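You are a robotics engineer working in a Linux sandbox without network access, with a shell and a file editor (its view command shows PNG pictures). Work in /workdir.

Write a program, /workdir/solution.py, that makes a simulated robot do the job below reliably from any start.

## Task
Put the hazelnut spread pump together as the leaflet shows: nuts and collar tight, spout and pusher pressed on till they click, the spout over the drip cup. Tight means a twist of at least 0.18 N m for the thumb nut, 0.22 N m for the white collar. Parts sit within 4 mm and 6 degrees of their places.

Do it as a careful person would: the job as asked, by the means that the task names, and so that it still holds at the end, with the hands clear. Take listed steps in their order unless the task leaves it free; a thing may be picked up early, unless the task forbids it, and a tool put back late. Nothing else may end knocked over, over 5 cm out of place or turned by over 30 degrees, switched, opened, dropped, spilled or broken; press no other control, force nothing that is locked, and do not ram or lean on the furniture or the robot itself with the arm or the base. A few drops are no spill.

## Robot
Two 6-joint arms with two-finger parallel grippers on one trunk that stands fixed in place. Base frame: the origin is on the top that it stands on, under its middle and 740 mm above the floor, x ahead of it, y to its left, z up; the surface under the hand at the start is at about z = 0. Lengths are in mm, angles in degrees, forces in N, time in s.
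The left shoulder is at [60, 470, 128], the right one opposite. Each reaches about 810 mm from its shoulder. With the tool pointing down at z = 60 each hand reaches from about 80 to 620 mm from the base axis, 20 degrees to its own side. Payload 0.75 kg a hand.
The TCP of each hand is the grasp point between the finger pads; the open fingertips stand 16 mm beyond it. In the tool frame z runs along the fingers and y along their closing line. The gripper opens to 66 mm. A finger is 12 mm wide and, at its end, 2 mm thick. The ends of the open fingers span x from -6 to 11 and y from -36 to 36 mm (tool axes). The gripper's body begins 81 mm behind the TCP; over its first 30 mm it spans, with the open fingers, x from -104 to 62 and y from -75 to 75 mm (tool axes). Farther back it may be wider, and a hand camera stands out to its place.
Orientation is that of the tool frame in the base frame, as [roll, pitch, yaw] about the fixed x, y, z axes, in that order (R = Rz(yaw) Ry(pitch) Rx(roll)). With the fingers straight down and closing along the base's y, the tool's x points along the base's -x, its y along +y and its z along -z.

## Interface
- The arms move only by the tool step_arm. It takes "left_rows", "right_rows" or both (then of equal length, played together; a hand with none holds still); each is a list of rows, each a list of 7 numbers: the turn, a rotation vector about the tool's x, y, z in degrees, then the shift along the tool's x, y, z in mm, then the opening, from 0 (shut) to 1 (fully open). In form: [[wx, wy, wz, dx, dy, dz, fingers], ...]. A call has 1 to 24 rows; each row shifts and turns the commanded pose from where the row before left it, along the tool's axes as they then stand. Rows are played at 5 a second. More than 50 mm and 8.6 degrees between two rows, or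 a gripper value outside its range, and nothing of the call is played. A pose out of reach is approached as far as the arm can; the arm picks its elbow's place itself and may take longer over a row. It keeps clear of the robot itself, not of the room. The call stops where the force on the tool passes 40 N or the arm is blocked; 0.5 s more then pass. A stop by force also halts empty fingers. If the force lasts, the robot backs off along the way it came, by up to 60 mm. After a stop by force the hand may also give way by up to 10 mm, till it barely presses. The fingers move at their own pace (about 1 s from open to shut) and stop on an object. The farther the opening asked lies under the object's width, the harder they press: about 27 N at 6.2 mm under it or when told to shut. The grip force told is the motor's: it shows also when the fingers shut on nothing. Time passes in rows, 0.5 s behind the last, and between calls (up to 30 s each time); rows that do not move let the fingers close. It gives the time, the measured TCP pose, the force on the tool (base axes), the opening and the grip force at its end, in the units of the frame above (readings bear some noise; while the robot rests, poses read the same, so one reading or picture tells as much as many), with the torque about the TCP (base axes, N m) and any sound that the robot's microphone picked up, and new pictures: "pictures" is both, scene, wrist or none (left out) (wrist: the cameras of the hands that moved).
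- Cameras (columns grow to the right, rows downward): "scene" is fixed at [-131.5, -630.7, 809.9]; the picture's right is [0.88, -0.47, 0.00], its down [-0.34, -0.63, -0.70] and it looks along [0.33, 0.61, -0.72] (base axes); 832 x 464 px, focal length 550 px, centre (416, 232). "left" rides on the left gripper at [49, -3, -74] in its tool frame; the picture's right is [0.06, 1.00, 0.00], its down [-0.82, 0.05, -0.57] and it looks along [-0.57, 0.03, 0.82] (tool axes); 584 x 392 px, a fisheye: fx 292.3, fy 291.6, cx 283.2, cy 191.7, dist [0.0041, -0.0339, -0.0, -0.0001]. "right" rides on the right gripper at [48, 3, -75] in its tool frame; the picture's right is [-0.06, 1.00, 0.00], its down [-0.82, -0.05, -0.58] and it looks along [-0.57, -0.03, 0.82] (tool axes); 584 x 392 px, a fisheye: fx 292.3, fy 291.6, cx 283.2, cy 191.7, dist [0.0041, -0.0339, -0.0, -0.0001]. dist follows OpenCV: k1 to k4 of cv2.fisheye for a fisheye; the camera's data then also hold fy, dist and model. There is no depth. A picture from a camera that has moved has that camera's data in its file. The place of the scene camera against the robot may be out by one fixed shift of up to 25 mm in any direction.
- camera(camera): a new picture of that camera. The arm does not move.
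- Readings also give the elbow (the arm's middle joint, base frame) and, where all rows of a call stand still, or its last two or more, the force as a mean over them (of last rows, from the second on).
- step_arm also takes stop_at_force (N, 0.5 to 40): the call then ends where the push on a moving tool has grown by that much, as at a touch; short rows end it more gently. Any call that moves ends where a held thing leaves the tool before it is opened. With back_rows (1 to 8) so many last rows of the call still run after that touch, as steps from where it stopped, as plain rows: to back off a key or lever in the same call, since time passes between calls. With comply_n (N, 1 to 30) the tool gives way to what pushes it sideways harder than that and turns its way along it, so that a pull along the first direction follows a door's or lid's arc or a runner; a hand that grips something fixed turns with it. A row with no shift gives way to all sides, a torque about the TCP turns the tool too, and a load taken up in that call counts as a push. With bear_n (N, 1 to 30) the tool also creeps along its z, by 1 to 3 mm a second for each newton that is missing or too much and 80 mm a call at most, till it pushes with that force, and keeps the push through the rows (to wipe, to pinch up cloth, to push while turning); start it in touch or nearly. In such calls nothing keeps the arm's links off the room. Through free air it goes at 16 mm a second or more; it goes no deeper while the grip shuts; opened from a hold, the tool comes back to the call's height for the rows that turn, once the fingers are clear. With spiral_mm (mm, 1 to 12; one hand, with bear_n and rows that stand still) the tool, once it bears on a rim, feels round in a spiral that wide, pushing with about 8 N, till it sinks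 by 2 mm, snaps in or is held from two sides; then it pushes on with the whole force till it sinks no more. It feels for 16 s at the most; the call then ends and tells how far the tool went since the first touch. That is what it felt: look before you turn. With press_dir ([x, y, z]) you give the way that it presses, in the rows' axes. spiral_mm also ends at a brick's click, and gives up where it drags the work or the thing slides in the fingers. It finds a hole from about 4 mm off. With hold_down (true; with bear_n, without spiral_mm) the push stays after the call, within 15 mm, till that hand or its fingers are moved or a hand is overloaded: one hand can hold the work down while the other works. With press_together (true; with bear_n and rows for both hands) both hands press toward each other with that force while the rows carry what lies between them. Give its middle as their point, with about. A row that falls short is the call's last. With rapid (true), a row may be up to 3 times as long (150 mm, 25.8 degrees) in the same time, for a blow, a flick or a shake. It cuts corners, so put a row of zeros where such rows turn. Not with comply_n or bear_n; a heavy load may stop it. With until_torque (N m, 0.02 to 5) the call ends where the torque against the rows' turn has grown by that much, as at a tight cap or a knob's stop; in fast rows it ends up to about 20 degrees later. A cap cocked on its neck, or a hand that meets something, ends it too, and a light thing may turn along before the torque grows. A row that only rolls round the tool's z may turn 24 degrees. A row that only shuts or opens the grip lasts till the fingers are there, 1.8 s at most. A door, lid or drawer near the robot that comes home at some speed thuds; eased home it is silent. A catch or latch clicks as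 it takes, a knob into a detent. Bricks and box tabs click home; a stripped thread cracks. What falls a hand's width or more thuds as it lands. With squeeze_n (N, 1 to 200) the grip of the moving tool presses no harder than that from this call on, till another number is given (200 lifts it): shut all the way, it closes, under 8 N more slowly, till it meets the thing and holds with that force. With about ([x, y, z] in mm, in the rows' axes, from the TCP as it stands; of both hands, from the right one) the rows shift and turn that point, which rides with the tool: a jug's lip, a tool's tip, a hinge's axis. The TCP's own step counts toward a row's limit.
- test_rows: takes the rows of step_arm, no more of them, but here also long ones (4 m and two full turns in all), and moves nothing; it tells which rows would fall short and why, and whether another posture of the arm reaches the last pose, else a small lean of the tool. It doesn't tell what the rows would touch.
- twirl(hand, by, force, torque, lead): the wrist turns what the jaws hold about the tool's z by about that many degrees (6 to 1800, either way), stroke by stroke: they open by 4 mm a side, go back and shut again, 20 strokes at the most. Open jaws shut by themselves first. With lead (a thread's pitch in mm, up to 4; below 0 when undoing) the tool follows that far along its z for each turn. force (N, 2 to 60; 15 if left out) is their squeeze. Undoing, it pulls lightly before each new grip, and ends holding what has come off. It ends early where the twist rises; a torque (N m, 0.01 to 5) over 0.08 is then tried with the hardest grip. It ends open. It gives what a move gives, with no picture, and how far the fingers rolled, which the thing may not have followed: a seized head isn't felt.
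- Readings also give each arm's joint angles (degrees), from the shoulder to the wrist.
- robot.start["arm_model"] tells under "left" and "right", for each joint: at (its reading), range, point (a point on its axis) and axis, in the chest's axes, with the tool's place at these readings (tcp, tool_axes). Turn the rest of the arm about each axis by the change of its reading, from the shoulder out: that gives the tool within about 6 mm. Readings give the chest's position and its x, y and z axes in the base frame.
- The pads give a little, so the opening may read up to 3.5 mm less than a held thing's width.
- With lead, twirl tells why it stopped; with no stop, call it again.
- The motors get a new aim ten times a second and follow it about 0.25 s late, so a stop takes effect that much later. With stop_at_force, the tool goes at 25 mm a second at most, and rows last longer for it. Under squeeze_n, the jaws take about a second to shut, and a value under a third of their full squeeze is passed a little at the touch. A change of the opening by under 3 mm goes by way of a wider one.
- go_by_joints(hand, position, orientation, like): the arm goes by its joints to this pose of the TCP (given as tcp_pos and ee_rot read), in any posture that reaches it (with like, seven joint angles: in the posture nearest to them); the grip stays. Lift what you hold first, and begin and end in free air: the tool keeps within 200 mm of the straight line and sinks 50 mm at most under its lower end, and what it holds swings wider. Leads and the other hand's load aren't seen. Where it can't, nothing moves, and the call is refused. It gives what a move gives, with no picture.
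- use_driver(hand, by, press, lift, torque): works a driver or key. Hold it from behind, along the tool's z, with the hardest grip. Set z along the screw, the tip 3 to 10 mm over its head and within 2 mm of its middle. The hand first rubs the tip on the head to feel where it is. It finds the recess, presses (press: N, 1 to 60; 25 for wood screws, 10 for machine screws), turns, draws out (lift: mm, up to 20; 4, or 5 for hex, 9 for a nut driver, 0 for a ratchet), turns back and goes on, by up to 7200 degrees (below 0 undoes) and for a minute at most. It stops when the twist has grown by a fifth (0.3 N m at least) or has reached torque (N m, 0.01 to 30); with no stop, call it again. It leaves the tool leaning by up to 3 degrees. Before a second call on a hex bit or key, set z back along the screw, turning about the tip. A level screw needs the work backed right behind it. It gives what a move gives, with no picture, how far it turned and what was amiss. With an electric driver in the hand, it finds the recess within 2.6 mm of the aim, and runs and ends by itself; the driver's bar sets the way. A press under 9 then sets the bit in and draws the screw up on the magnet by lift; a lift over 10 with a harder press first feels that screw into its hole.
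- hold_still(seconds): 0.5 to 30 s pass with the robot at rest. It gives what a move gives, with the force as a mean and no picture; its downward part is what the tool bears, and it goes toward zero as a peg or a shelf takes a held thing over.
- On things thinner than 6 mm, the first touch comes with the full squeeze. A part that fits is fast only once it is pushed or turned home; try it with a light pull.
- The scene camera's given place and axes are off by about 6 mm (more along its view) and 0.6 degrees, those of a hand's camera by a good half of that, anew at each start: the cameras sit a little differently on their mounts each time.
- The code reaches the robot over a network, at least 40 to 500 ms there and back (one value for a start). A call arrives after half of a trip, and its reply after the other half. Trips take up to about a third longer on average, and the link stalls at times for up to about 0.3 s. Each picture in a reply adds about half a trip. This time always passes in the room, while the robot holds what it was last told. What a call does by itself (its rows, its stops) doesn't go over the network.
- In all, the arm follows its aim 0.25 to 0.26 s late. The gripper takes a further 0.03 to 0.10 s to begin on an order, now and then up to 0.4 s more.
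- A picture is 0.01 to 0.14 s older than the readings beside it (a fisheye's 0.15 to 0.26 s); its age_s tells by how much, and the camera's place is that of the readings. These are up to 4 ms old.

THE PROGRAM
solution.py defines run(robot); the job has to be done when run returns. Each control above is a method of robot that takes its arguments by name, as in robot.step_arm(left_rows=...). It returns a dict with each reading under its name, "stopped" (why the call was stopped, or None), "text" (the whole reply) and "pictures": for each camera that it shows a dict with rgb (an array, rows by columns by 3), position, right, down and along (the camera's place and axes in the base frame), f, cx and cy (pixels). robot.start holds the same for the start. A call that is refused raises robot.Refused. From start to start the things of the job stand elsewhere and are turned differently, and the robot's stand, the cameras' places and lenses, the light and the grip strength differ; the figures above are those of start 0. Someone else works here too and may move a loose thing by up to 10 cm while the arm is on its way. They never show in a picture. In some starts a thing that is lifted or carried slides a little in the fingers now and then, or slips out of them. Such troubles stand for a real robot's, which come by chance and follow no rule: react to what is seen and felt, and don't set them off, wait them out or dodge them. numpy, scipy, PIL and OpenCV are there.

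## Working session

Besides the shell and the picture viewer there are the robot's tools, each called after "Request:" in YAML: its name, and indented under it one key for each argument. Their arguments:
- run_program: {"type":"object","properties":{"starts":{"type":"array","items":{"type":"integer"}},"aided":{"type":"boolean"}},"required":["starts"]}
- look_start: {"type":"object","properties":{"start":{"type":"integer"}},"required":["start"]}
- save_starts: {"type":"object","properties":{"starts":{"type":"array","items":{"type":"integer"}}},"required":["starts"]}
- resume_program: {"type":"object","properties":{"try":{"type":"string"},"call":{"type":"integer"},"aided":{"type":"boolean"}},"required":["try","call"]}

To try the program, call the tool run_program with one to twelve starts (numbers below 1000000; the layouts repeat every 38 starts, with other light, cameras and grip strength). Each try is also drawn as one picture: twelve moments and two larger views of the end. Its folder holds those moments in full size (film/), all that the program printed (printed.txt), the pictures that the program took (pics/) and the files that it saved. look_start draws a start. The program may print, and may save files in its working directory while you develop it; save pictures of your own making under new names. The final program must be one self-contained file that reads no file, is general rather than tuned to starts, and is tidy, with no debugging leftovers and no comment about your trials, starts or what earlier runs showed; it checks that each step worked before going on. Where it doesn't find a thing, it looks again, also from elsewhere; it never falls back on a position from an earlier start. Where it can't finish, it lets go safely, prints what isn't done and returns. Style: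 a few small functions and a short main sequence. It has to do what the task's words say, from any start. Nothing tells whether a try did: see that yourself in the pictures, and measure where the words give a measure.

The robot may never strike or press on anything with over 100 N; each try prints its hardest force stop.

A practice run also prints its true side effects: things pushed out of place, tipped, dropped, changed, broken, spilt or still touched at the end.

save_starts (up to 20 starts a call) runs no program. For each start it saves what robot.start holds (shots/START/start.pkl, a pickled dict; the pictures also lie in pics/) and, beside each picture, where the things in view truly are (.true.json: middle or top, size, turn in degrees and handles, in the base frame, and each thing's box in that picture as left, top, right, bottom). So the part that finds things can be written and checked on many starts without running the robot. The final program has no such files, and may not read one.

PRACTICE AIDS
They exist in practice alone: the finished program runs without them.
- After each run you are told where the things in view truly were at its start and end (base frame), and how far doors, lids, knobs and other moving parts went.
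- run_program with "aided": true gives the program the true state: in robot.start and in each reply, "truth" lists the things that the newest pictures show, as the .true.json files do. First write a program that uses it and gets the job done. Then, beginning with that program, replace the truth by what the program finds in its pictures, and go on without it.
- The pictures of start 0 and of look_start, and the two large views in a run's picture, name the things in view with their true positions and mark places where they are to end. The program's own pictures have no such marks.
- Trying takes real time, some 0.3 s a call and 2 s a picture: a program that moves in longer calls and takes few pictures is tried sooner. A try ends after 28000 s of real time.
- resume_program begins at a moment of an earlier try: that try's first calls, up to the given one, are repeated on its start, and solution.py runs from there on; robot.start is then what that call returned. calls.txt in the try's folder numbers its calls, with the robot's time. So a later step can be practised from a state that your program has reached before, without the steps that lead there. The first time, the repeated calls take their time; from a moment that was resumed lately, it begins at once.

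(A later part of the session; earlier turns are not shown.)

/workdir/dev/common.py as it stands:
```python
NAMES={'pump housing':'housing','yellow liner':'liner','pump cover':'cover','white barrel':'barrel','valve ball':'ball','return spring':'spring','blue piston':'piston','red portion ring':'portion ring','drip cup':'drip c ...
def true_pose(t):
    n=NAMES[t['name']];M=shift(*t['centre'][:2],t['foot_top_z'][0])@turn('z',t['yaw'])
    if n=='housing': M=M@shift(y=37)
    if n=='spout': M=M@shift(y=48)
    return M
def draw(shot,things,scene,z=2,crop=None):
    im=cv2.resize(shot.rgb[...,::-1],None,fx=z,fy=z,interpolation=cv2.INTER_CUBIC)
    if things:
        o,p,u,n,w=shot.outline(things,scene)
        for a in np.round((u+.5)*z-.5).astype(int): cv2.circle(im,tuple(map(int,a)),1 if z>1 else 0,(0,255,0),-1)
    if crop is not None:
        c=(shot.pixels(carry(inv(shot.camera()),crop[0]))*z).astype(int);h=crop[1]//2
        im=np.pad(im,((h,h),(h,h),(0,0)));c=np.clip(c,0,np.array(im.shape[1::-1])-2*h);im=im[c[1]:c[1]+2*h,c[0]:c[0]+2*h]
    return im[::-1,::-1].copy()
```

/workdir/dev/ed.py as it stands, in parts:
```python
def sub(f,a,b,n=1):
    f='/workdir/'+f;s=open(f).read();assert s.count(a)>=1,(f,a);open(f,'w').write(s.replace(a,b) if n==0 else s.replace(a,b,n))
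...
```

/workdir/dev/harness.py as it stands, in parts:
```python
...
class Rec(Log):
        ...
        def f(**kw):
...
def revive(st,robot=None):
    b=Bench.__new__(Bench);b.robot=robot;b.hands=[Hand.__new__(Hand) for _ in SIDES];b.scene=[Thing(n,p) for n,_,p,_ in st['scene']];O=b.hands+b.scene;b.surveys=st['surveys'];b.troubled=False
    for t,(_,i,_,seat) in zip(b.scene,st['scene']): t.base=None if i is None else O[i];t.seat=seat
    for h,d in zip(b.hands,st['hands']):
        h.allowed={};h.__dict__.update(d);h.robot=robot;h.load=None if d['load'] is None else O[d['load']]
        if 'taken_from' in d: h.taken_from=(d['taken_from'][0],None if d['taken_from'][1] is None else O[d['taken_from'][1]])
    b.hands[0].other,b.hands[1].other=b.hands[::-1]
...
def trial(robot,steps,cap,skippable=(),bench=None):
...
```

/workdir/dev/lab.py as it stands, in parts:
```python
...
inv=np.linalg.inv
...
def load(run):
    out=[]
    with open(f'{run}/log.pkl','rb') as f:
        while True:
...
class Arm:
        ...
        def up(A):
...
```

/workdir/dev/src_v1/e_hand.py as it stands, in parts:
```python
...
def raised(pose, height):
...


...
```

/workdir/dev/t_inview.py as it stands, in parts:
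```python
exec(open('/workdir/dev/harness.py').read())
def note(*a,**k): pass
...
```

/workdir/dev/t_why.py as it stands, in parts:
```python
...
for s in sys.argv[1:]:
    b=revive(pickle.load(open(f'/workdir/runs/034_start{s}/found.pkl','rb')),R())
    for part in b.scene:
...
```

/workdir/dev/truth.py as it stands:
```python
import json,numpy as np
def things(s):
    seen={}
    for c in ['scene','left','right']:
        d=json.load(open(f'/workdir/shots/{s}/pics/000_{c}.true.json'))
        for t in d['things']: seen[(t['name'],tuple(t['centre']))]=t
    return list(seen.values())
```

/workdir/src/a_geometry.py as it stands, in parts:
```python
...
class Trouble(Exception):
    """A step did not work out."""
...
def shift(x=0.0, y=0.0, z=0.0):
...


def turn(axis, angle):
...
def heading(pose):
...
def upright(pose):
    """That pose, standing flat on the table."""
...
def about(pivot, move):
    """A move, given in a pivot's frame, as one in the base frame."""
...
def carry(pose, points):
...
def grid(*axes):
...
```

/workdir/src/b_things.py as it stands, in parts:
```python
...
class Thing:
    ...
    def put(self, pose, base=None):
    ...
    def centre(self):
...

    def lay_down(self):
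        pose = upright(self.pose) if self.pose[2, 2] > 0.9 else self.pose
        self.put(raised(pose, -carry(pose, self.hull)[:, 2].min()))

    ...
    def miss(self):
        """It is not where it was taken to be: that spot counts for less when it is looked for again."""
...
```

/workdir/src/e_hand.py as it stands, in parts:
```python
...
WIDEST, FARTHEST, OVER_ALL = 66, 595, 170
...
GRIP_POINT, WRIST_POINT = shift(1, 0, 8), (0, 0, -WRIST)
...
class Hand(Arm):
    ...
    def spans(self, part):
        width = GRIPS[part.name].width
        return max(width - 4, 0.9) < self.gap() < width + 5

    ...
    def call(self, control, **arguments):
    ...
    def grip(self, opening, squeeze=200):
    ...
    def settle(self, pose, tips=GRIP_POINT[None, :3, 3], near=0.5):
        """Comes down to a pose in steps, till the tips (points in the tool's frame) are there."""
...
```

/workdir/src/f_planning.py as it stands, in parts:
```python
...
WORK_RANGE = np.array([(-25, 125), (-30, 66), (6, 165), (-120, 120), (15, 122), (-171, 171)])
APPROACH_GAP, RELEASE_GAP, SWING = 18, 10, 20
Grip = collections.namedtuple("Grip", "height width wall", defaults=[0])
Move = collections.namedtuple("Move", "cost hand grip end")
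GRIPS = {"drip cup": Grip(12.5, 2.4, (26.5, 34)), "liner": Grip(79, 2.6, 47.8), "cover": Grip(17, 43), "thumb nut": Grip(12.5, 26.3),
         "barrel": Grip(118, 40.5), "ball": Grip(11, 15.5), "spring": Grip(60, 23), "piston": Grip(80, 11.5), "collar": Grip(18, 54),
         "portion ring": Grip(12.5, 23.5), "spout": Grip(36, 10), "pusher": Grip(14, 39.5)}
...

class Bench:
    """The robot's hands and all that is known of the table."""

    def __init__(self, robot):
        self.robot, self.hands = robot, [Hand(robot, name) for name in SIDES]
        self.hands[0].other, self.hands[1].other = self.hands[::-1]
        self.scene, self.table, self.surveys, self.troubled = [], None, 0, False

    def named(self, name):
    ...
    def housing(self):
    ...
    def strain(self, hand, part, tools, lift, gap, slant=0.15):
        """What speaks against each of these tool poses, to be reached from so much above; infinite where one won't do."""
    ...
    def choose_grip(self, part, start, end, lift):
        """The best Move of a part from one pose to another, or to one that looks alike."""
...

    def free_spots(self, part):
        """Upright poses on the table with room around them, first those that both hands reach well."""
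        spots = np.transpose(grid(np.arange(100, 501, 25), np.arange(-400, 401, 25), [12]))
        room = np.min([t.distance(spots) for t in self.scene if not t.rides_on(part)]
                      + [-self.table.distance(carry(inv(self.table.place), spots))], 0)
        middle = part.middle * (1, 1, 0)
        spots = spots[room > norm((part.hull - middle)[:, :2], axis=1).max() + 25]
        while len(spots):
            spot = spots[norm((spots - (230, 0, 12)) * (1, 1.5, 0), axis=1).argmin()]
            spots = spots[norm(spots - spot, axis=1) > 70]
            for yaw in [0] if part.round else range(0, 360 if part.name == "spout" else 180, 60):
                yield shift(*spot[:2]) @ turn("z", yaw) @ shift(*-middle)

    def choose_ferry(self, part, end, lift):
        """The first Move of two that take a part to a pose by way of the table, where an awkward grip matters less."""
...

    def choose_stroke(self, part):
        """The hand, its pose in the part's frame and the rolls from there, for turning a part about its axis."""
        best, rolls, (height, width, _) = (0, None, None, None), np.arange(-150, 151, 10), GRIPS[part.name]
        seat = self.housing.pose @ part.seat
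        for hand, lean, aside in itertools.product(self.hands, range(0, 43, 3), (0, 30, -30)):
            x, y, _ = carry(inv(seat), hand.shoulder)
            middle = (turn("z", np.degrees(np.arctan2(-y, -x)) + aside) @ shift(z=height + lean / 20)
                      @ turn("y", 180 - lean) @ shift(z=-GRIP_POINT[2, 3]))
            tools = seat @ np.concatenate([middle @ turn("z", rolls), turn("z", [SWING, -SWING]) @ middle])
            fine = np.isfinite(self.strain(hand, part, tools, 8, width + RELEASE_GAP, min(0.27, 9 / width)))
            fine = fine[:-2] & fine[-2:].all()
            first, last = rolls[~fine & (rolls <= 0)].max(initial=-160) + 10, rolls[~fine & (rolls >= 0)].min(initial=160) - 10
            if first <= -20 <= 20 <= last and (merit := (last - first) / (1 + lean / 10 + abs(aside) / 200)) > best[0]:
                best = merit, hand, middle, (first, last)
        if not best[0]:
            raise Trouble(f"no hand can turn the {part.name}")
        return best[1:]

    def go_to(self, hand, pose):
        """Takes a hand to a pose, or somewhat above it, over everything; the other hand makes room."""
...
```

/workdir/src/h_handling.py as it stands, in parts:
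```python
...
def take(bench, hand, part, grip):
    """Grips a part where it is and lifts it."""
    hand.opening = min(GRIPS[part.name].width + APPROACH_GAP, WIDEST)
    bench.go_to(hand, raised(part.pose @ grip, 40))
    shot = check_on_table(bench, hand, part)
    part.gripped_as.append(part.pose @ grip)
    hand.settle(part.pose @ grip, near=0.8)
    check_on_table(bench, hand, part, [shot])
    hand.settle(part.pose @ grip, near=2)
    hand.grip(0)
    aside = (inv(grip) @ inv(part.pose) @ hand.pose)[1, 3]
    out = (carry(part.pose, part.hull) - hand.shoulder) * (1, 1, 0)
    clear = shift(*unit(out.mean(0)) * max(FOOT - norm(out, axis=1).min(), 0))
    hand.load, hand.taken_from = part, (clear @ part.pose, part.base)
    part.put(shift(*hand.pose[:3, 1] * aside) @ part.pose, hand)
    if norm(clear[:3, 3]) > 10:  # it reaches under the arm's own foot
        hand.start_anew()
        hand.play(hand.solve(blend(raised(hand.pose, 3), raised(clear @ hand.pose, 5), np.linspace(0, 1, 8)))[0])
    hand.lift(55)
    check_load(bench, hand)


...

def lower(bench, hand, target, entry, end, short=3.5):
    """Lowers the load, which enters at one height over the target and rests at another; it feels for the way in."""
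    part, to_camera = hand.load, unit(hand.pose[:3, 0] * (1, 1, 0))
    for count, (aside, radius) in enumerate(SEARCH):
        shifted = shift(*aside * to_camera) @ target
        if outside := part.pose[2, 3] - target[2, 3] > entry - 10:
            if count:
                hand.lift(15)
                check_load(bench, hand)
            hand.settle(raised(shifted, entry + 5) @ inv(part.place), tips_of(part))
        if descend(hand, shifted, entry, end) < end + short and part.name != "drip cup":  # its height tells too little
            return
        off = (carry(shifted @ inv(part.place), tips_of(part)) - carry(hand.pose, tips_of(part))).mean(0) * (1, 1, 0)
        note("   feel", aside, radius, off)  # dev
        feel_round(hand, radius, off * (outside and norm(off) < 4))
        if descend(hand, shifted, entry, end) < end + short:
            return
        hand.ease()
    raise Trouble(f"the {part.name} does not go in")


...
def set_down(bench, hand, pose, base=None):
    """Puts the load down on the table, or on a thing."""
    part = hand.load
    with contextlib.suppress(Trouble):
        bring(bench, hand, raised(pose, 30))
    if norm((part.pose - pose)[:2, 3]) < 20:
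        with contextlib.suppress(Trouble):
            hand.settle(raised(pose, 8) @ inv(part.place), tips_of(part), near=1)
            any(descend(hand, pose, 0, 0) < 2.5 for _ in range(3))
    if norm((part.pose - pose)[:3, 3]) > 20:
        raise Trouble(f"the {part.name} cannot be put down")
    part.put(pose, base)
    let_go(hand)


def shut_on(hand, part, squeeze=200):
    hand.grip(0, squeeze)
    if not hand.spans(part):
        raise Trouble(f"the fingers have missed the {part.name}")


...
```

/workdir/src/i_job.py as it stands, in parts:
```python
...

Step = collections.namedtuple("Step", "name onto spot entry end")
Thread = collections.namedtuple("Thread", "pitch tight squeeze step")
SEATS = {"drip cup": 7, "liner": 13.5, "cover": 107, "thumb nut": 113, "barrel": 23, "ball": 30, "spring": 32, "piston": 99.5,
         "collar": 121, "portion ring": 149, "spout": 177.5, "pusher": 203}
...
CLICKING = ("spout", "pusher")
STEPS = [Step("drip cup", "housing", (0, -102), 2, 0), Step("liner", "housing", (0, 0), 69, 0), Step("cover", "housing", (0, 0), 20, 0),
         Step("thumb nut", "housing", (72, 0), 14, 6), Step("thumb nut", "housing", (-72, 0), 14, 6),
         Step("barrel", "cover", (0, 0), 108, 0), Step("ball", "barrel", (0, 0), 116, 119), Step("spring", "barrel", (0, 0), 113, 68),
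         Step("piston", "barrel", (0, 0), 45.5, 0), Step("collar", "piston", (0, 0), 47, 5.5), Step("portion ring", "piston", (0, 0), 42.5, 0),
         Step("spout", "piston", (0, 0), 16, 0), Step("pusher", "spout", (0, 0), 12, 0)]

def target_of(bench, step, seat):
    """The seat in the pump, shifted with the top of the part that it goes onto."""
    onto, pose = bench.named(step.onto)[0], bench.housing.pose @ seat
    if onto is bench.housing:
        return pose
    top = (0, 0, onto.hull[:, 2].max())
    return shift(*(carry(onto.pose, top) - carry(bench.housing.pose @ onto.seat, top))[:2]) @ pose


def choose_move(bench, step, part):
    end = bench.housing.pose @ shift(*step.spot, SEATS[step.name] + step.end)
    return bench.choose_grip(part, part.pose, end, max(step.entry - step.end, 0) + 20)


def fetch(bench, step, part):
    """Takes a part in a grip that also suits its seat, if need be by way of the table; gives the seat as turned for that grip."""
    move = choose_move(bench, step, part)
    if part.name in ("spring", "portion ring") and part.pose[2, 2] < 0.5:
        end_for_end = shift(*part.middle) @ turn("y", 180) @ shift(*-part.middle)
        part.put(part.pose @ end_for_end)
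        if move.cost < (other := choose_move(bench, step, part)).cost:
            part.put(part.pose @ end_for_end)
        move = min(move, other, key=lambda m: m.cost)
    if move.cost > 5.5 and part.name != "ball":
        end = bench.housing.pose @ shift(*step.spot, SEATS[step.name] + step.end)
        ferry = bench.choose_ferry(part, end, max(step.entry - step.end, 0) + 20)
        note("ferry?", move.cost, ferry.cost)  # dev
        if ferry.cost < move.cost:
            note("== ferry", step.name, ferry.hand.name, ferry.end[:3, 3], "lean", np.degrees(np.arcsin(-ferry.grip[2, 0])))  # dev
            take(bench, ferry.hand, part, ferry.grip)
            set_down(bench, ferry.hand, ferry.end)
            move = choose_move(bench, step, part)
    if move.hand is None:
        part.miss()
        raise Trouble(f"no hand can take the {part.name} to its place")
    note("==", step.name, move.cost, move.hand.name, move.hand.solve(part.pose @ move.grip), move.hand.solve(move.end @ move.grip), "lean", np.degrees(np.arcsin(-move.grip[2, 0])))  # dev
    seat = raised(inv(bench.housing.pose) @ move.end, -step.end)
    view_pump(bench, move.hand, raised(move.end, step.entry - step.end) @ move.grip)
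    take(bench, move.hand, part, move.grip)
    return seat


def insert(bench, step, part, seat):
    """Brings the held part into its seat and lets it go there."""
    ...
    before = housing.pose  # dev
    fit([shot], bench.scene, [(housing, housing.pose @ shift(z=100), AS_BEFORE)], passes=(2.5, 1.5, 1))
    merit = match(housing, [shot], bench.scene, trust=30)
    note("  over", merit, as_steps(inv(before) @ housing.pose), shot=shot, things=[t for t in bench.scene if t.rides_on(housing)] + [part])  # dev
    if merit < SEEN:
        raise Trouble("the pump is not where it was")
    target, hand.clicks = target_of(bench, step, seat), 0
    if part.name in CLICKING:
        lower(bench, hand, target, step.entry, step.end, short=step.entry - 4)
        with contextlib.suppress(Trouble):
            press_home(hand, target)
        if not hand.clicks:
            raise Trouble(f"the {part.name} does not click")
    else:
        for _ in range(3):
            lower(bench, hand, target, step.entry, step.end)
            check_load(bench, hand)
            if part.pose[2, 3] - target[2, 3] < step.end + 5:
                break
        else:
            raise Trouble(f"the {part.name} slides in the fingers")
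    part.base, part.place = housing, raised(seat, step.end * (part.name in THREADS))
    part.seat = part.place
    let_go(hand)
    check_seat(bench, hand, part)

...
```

```bash
cd /workdir; cat > /tmp/e1.py <<'E'
import sys;sys.path.insert(0,'dev')
from ed import sub
H='src/h_handling.py';J='src/i_job.py';P='src/f_planning.py'
sub(H,'''    bench.go_to(hand, raised(part.pose @ grip, 40))
    shot =''','''    bench.go_to(hand, raised(part.pose @ grip, 40))
    if hand.pose[2, 0] < -0.45:  # leaning so far, the camera would look over the part
        hand.settle(raised(part.pose @ grip, 30), near=4)
    shot =''')
sub(H,'''def lower(bench, hand, target, entry, end, short=3.5):
    """Lowers the load, which enters at one height over the target and rests at another; it feels for the way in."""''',
'''def lower(bench, hand, target, entry, end, short):
    """Lowers the load, which enters at one height over the target, till it is little short of its end; it feels for the way in."""''')
sub(H,'''    if norm((part.pose - pose)[:2, 3]) < 20:''','''    if norm((part.pose - pose)[:2, 3]) < 35:''')
sub(H,'''def shut_on(hand''','''def ferry(bench, part, move):
    note("== ferry", part.name, move.cost, move.hand.name, move.end[:3, 3], move.end[2, 2], "lean", np.degrees(np.arcsin(-move.grip[2, 0])))  # dev
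    take(bench, move.hand, part, move.grip)
    set_down(bench, move.hand, move.end)


def shut_on(hand''')
sub('src/e_hand.py','''        return max(width - 4, 0.9) < self.gap() < width + 5''','''        return max(width - (13 if part.name == "barrel" else 4), 0.9) < self.gap() < width + 5''')
sub(J,'"name onto spot entry end")','"name onto spot entry end short", defaults=[3.5])')
s=open(J).read();a=s.index('STEPS = [');b=s.index('def target_of')
s=s[:a]+'''STEPS = [Step("drip cup", "housing", (0, -102), 2, 0, 8), Step("liner", "housing", (0, 0), 69, 0, 7), Step("cover", "housing", (0, 0), 20, 0),
         Step("thumb nut", "housing", (72, 0), 14, 6), Step("thumb nut", "housing", (-72, 0), 14, 6),
         Step("barrel", "cover", (0, 0), 108, 0, 7), Step("ball", "barrel", (0, 0), 116, 119), Step("spring", "barrel", (0, 0), 113, 68),
         Step("piston", "barrel", (0, 0), 45.5, 0), Step("collar", "piston", (0, 0), 47, 5.5), Step("portion ring", "piston", (0, 0), 42.5, 0),
         Step("spout", "piston", (0, 0), 16, 0, 12), Step("pusher", "spout", (0, 0), 12, 0, 8)]


'''+s[b:]
a=s.index('def choose_move');b=s.index('    if move.hand is None:\n        part.miss()')
s=s[:a]+'''def way_in(bench, step):
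    """The pose in which a step's part is let go, and from how high it comes down to it."""
    return bench.housing.pose @ shift(*step.spot, SEATS[step.name] + step.end), max(step.entry - step.end, 0) + 20


def choose_move(bench, step, part):
    """The best Move of a part to its seat; one that lies and has like ends may go in either way up."""
    poses = [part.pose]
    if part.name in ("spring", "portion ring") and part.lies():
        poses.append(part.pose @ about(shift(*part.middle), turn("y", 180)))
    move, pose = min(((bench.choose_grip(part, pose, *way_in(bench, step)), pose) for pose in poses), key=lambda m: m[0].cost)
    part.put(pose, part.base)
    return move


def fetch(bench, step, part):
    """Takes a part in a grip that also suits its seat, if need be by way of the table; gives the seat as turned for that grip."""
    if part.lies() and choose_move(bench, step, part).cost > HARD and bench.choose_ferry(part, *way_in(bench, step)).cost > HARD:
        if (detour := bench.choose_relaying(part)).hand:
            ferry(bench, part, detour)
    move = choose_move(bench, step, part)
    if move.cost > AWKWARD and part.name != "ball" and (detour := bench.choose_ferry(part, *way_in(bench, step))).cost < move.cost:
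        ferry(bench, part, detour)
        move = choose_move(bench, step, part)
'''+s[b:]
open(J,'w').write(s)
sub(J,'''        lower(bench, hand, target, step.entry, step.end, short=step.entry - 4)''','''        lower(bench, hand, target, step.entry, step.end, step.short)''')
sub(J,'''            lower(bench, hand, target, step.entry, step.end)
''','''            lower(bench, hand, target, step.entry, step.end, step.short)
''')
sub(J,'< step.end + 5:','< step.end + step.short + 1.5:')
sub(P,'''APPROACH_GAP, RELEASE_GAP, SWING = 18, 10, 20
''','''APPROACH_GAP, RELEASE_GAP, SWING = 18, 10, 20
AWKWARD, HARD = 5.5, 12  # costs of a Move
''')
sub(P,'''    def free_spots(self, part):
        """Upright poses on the table with room around them, first those that both hands reach well."""''','''    def free_spots(self, part, lying=False):
        """Upright poses on the table with room to stand or to lie there, first those that both hands reach well."""''')
sub(P,'''spots[room > norm((part.hull - middle)[:, :2], axis=1).max() + 25]''','''spots[room > (part.radius if lying else norm((part.hull - middle)[:, :2], axis=1).max()) + 25]''')
sub(P,'''    def choose_stroke(self''','''    def choose_relaying(self, part):
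        """The best Move of a lying part, held by its shaft, to a spot and a heading from which it is easily stood up."""
        grips, cost = shaft_grips(part)
        gap, best = min(GRIPS[part.name].width + APPROACH_GAP, WIDEST), Move(np.inf, None, None, None)
        taking = [cost + self.strain(hand, part, part.pose @ grips, 45, gap) for hand in self.hands]
        for count, (spot, yaw) in enumerate(itertools.product(self.free_spots(part, lying=True), range(0, 360, 30))):
            if best.cost <= np.min(taking) + 6 + count / 12:
                break
            end = spot @ turn("z", yaw) @ shift(*-part.centre()[:2]) @ part.pose
            both = np.add(taking, [self.strain(hand, part, end @ grips, 45, gap) for hand in self.hands])
            if both.min() < best.cost and (total := both.min() + self.choose_grip(part, end, spot, 45).cost) < best.cost:
                k, i = np.unravel_index(both.argmin(), both.shape)
                best = Move(total, self.hands[k], grips[i], end)
        return best

    def choose_stroke(self''')
sub(P,'''class Bench:''','''def shaft_grips(part):
    """The tool's poses, in a lying part's frame, from above along its longest piece, and what speaks against each."""
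    shaft = max(part.solids, key=lambda solid: solid.high - solid.low)
    shares, rolls, leans = grid(np.linspace(0.2, 0.8, 5), (0, 180), range(-45, 46, 15))
    places = part.pose @ shaft.place @ shift(z=shaft.low + shares * (shaft.high - shaft.low))
    level = shift(*places[:, :3, 3].T) @ turn("z", heading(places[0] @ turn("y", 90)) + rolls)
    return inv(part.pose) @ level @ turn("y", 180 - leans) @ shift(z=-3.5) @ inv(GRIP_POINT), (leans / 24) ** 2 + (4 * shares - 1.6) ** 2


class Bench:''')
sub('src/b_things.py','''    def lay_down(self):
        pose = upright(self.pose) if self.pose[2, 2] > 0.9 else self.pose''','''    def lies(self):
        return self.pose[2, 2] < 0.9

    def lay_down(self):
        pose = self.pose if self.lies() else upright(self.pose)''')
E
python3 /tmp/e1.py; cd dev; cat > t_relay.py <<'E'
exec(open('/workdir/dev/harness.py').read())
def note(*a,**k): pass
class R:
    def test_rows(s,**k): return dict(text='ok')
for s in sys.argv[1:]:
    b=revive(pickle.load(open(f'/workdir/runs/034_start{s}/found.pkl','rb')),R())
    for st in STEPS:
        part=b.named(st.name)[-1 if st.spot[0]<0 else 0]
        if part.name in LYING and part.lies() and part.pose[2,3]>-100:
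            t=time.time();d=choose_move(b,st,part).cost;f=b.choose_ferry(part,*way_in(b,st)).cost;o=f"{s} {part.name} direct {d:.1f} ferry {f:.1f}"
            if min(d,f)>HARD:
                r=b.choose_relaying(part);o+=f" relay {r.cost:.1f}"
                if r.hand:
                    T=part.pose@r.grip;o+=f" {r.hand.name} lean {np.degrees(np.arcsin(-T[2,0])):.0f} at {carry(r.grip,GRIP_POINT[:3,3]).round()} to {r.end[:2,3].round()}"
                    part.put(r.end);m=choose_move(b,st,part);f=b.choose_ferry(part,*way_in(b,st));o+=f" then direct {m.cost:.1f} ferry {f.cost:.1f}"
            print(o,f"{time.time()-t:.0f}s",flush=True)
        part.base=b.housing;part.place=part.seat=shift(*st.spot,SEATS[st.name])
E
(OMP_NUM_THREADS=1 python3 t_relay.py 0 1 2 3 5 > /tmp/r1 2>&1 &  OMP_NUM_THREADS=1 python3 t_relay.py 7 8 11 14 16 17 20 > /tmp/r2 2>&1; wait); cat /tmp/r1 /tmp/r2
```

```text
0 barrel direct 8.3 ferry 7.9 2s
0 spring direct 4.9 ferry 6.2 1s
0 piston direct 8.1 ferry 7.7 3s
1 barrel direct inf ferry inf relay 6.7 right lean 0 at [ 0.  3. 39.] to [170. -24.] then direct 5.8 ferry 5.4 3s
1 piston direct inf ferry inf relay 9.9 right lean 0 at [-0.  3. 43.] to [208. -32.] then direct 7.7 ferry 7.0 8s
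1 portion ring direct 5.3 ferry 6.3 1s
2 barrel direct inf ferry inf relay 6.4 right lean 0 at [ 0.  3. 39.] to [175. -40.] then direct 4.8 ferry 6.0 2s
2 piston direct inf ferry inf relay 11.9 right lean 15 at [-0.  3. 31.] to [ 136. -118.] then direct 8.1 ferry 7.5 9s
2 portion ring direct 5.4 ferry 7.1 2s
2 spout direct inf ferry inf relay 8.2 right lean 0 at [ -3. -44.  18.] to [ 63. -79.] then direct 6.3 ferry 6.8 7s
3 piston direct 8.9 ferry 7.2 2s
3 spout direct inf ferry inf relay 9.2 right lean 15 at [ -3. -43.  18.] to [318.  22.] then direct 20.8 ferry 6.2 6s
5 barrel direct inf ferry inf relay 15.3 right lean 45 at [ 0.  3. 21.] to [428.  43.] then direct 6.4 ferry 6.3 2s
5 spring direct 5.1 ferry 6.4 1s
5 piston direct 9.3 ferry 7.6 2s
5 portion ring direct 6.2 ferry 7.7 1s
5 spout direct inf ferry inf relay 12.1 right lean -30 at [  3. -29.  18.] to [370.  -1.] then direct inf ferry 8.0 6s
7 barrel direct 26.9 ferry 16.7 relay 5.6 right lean 0 at [-0.  3. 39.] to [83. 31.] then direct 4.7 ferry 5.8 7s
7 piston direct 12.2 ferry 9.4 3s
7 portion ring direct 8.7 ferry 28.6 11s
7 spout direct 5.6 ferry 7.6 2s
8 barrel direct inf ferry inf relay 5.9 right lean 0 at [ 0.  3. 39.] to [122. -54.] then direct 4.8 ferry 6.1 2s
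8 spring direct inf ferry inf relay 10.7 right lean 30 at [ 0.  3. 23.] to [158. -31.] then direct 6.0 ferry 6.8 6s
11 barrel direct 41.8 ferry 20.4 relay 5.3 right lean 0 at [-0.  3. 39.] to [95. 25.] then direct 4.3 ferry 5.2 7s
11 piston direct 26.5 ferry 15.5 relay 11.0 right lean 0 at [-0.  3. 32.] to [88. 49.] then direct 8.1 ferry 7.2 11s
14 piston direct inf ferry inf relay inf 0s
16 barrel direct 3.6 ferry 4.7 0s
16 piston direct inf ferry inf relay 30.9 right lean 0 at [-0.  3. 32.] to [  56. -115.] then direct 8.3 ferry 7.2 8s
17 barrel direct inf ferry inf relay 14.9 right lean 45 at [ 0.  3. 21.] to [179.  60.] then direct 4.2 ferry 4.9 1s
17 piston direct inf ferry inf relay 9.9 right lean 0 at [ 0.  3. 43.] to [  97. -111.] then direct 8.3 ferry 7.0 8s
17 spout direct 7.4 ferry 7.4 1s
20 barrel direct 10.8 ferry 8.5 3s
20 piston direct 9.4 ferry 7.9 2s
20 portion ring direct 6.1 ferry 7.6 2s
```

```bash
cd /workdir; cat >> dev/harness.py <<'E'
def with_drops(names):
    global take
    real,left=take,set(names)
    def take(b,h,part,grip):
        real(b,h,part,grip)
        if part.name in left:
            left.discard(part.name);h.grip(h.gap()+5);h.call('hold_still',seconds=1);h.grip(0);raise Trouble('TEST DROP '+part.name[:4])
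E
cat > solution.py <<'E'
exec(open('/workdir/dev/harness.py').read())
with_drops(['barrel','spring','piston','portion ring','spout'])
_print=print
def print(*a,**k):
    if 'TEST DROP' not in str(a[0]): _print(*a,**k)
def run(robot): trial(robot,range(13),3300,(0,1,3,4,6,7,10))
E
cd dev; OMP_NUM_THREADS=1 timeout 300 python3 fake.py 19 2>&1 | tail -4
```

```text
19 T 1354 calls 713 pics 147 asked 2 cpu 13 settle 3.0/6 room [] | drip 1.7l0 70s | line 1.2l0 64s | cove 1.1l0 61s | thum 0.8l0 sl-150:150/0 178s | thum 1.0l8 sl-150:150/0 172s | barr 1.0r16 74s | ball 1.8r0 48s | spri 5.7r48 FERRY 114s | pist 0.7r8 62s | coll 1.1r0 sl-150:150/0 137s | port 1.6r8 70s | spou 1.4r8 93s | push 1.0r8 101s
```

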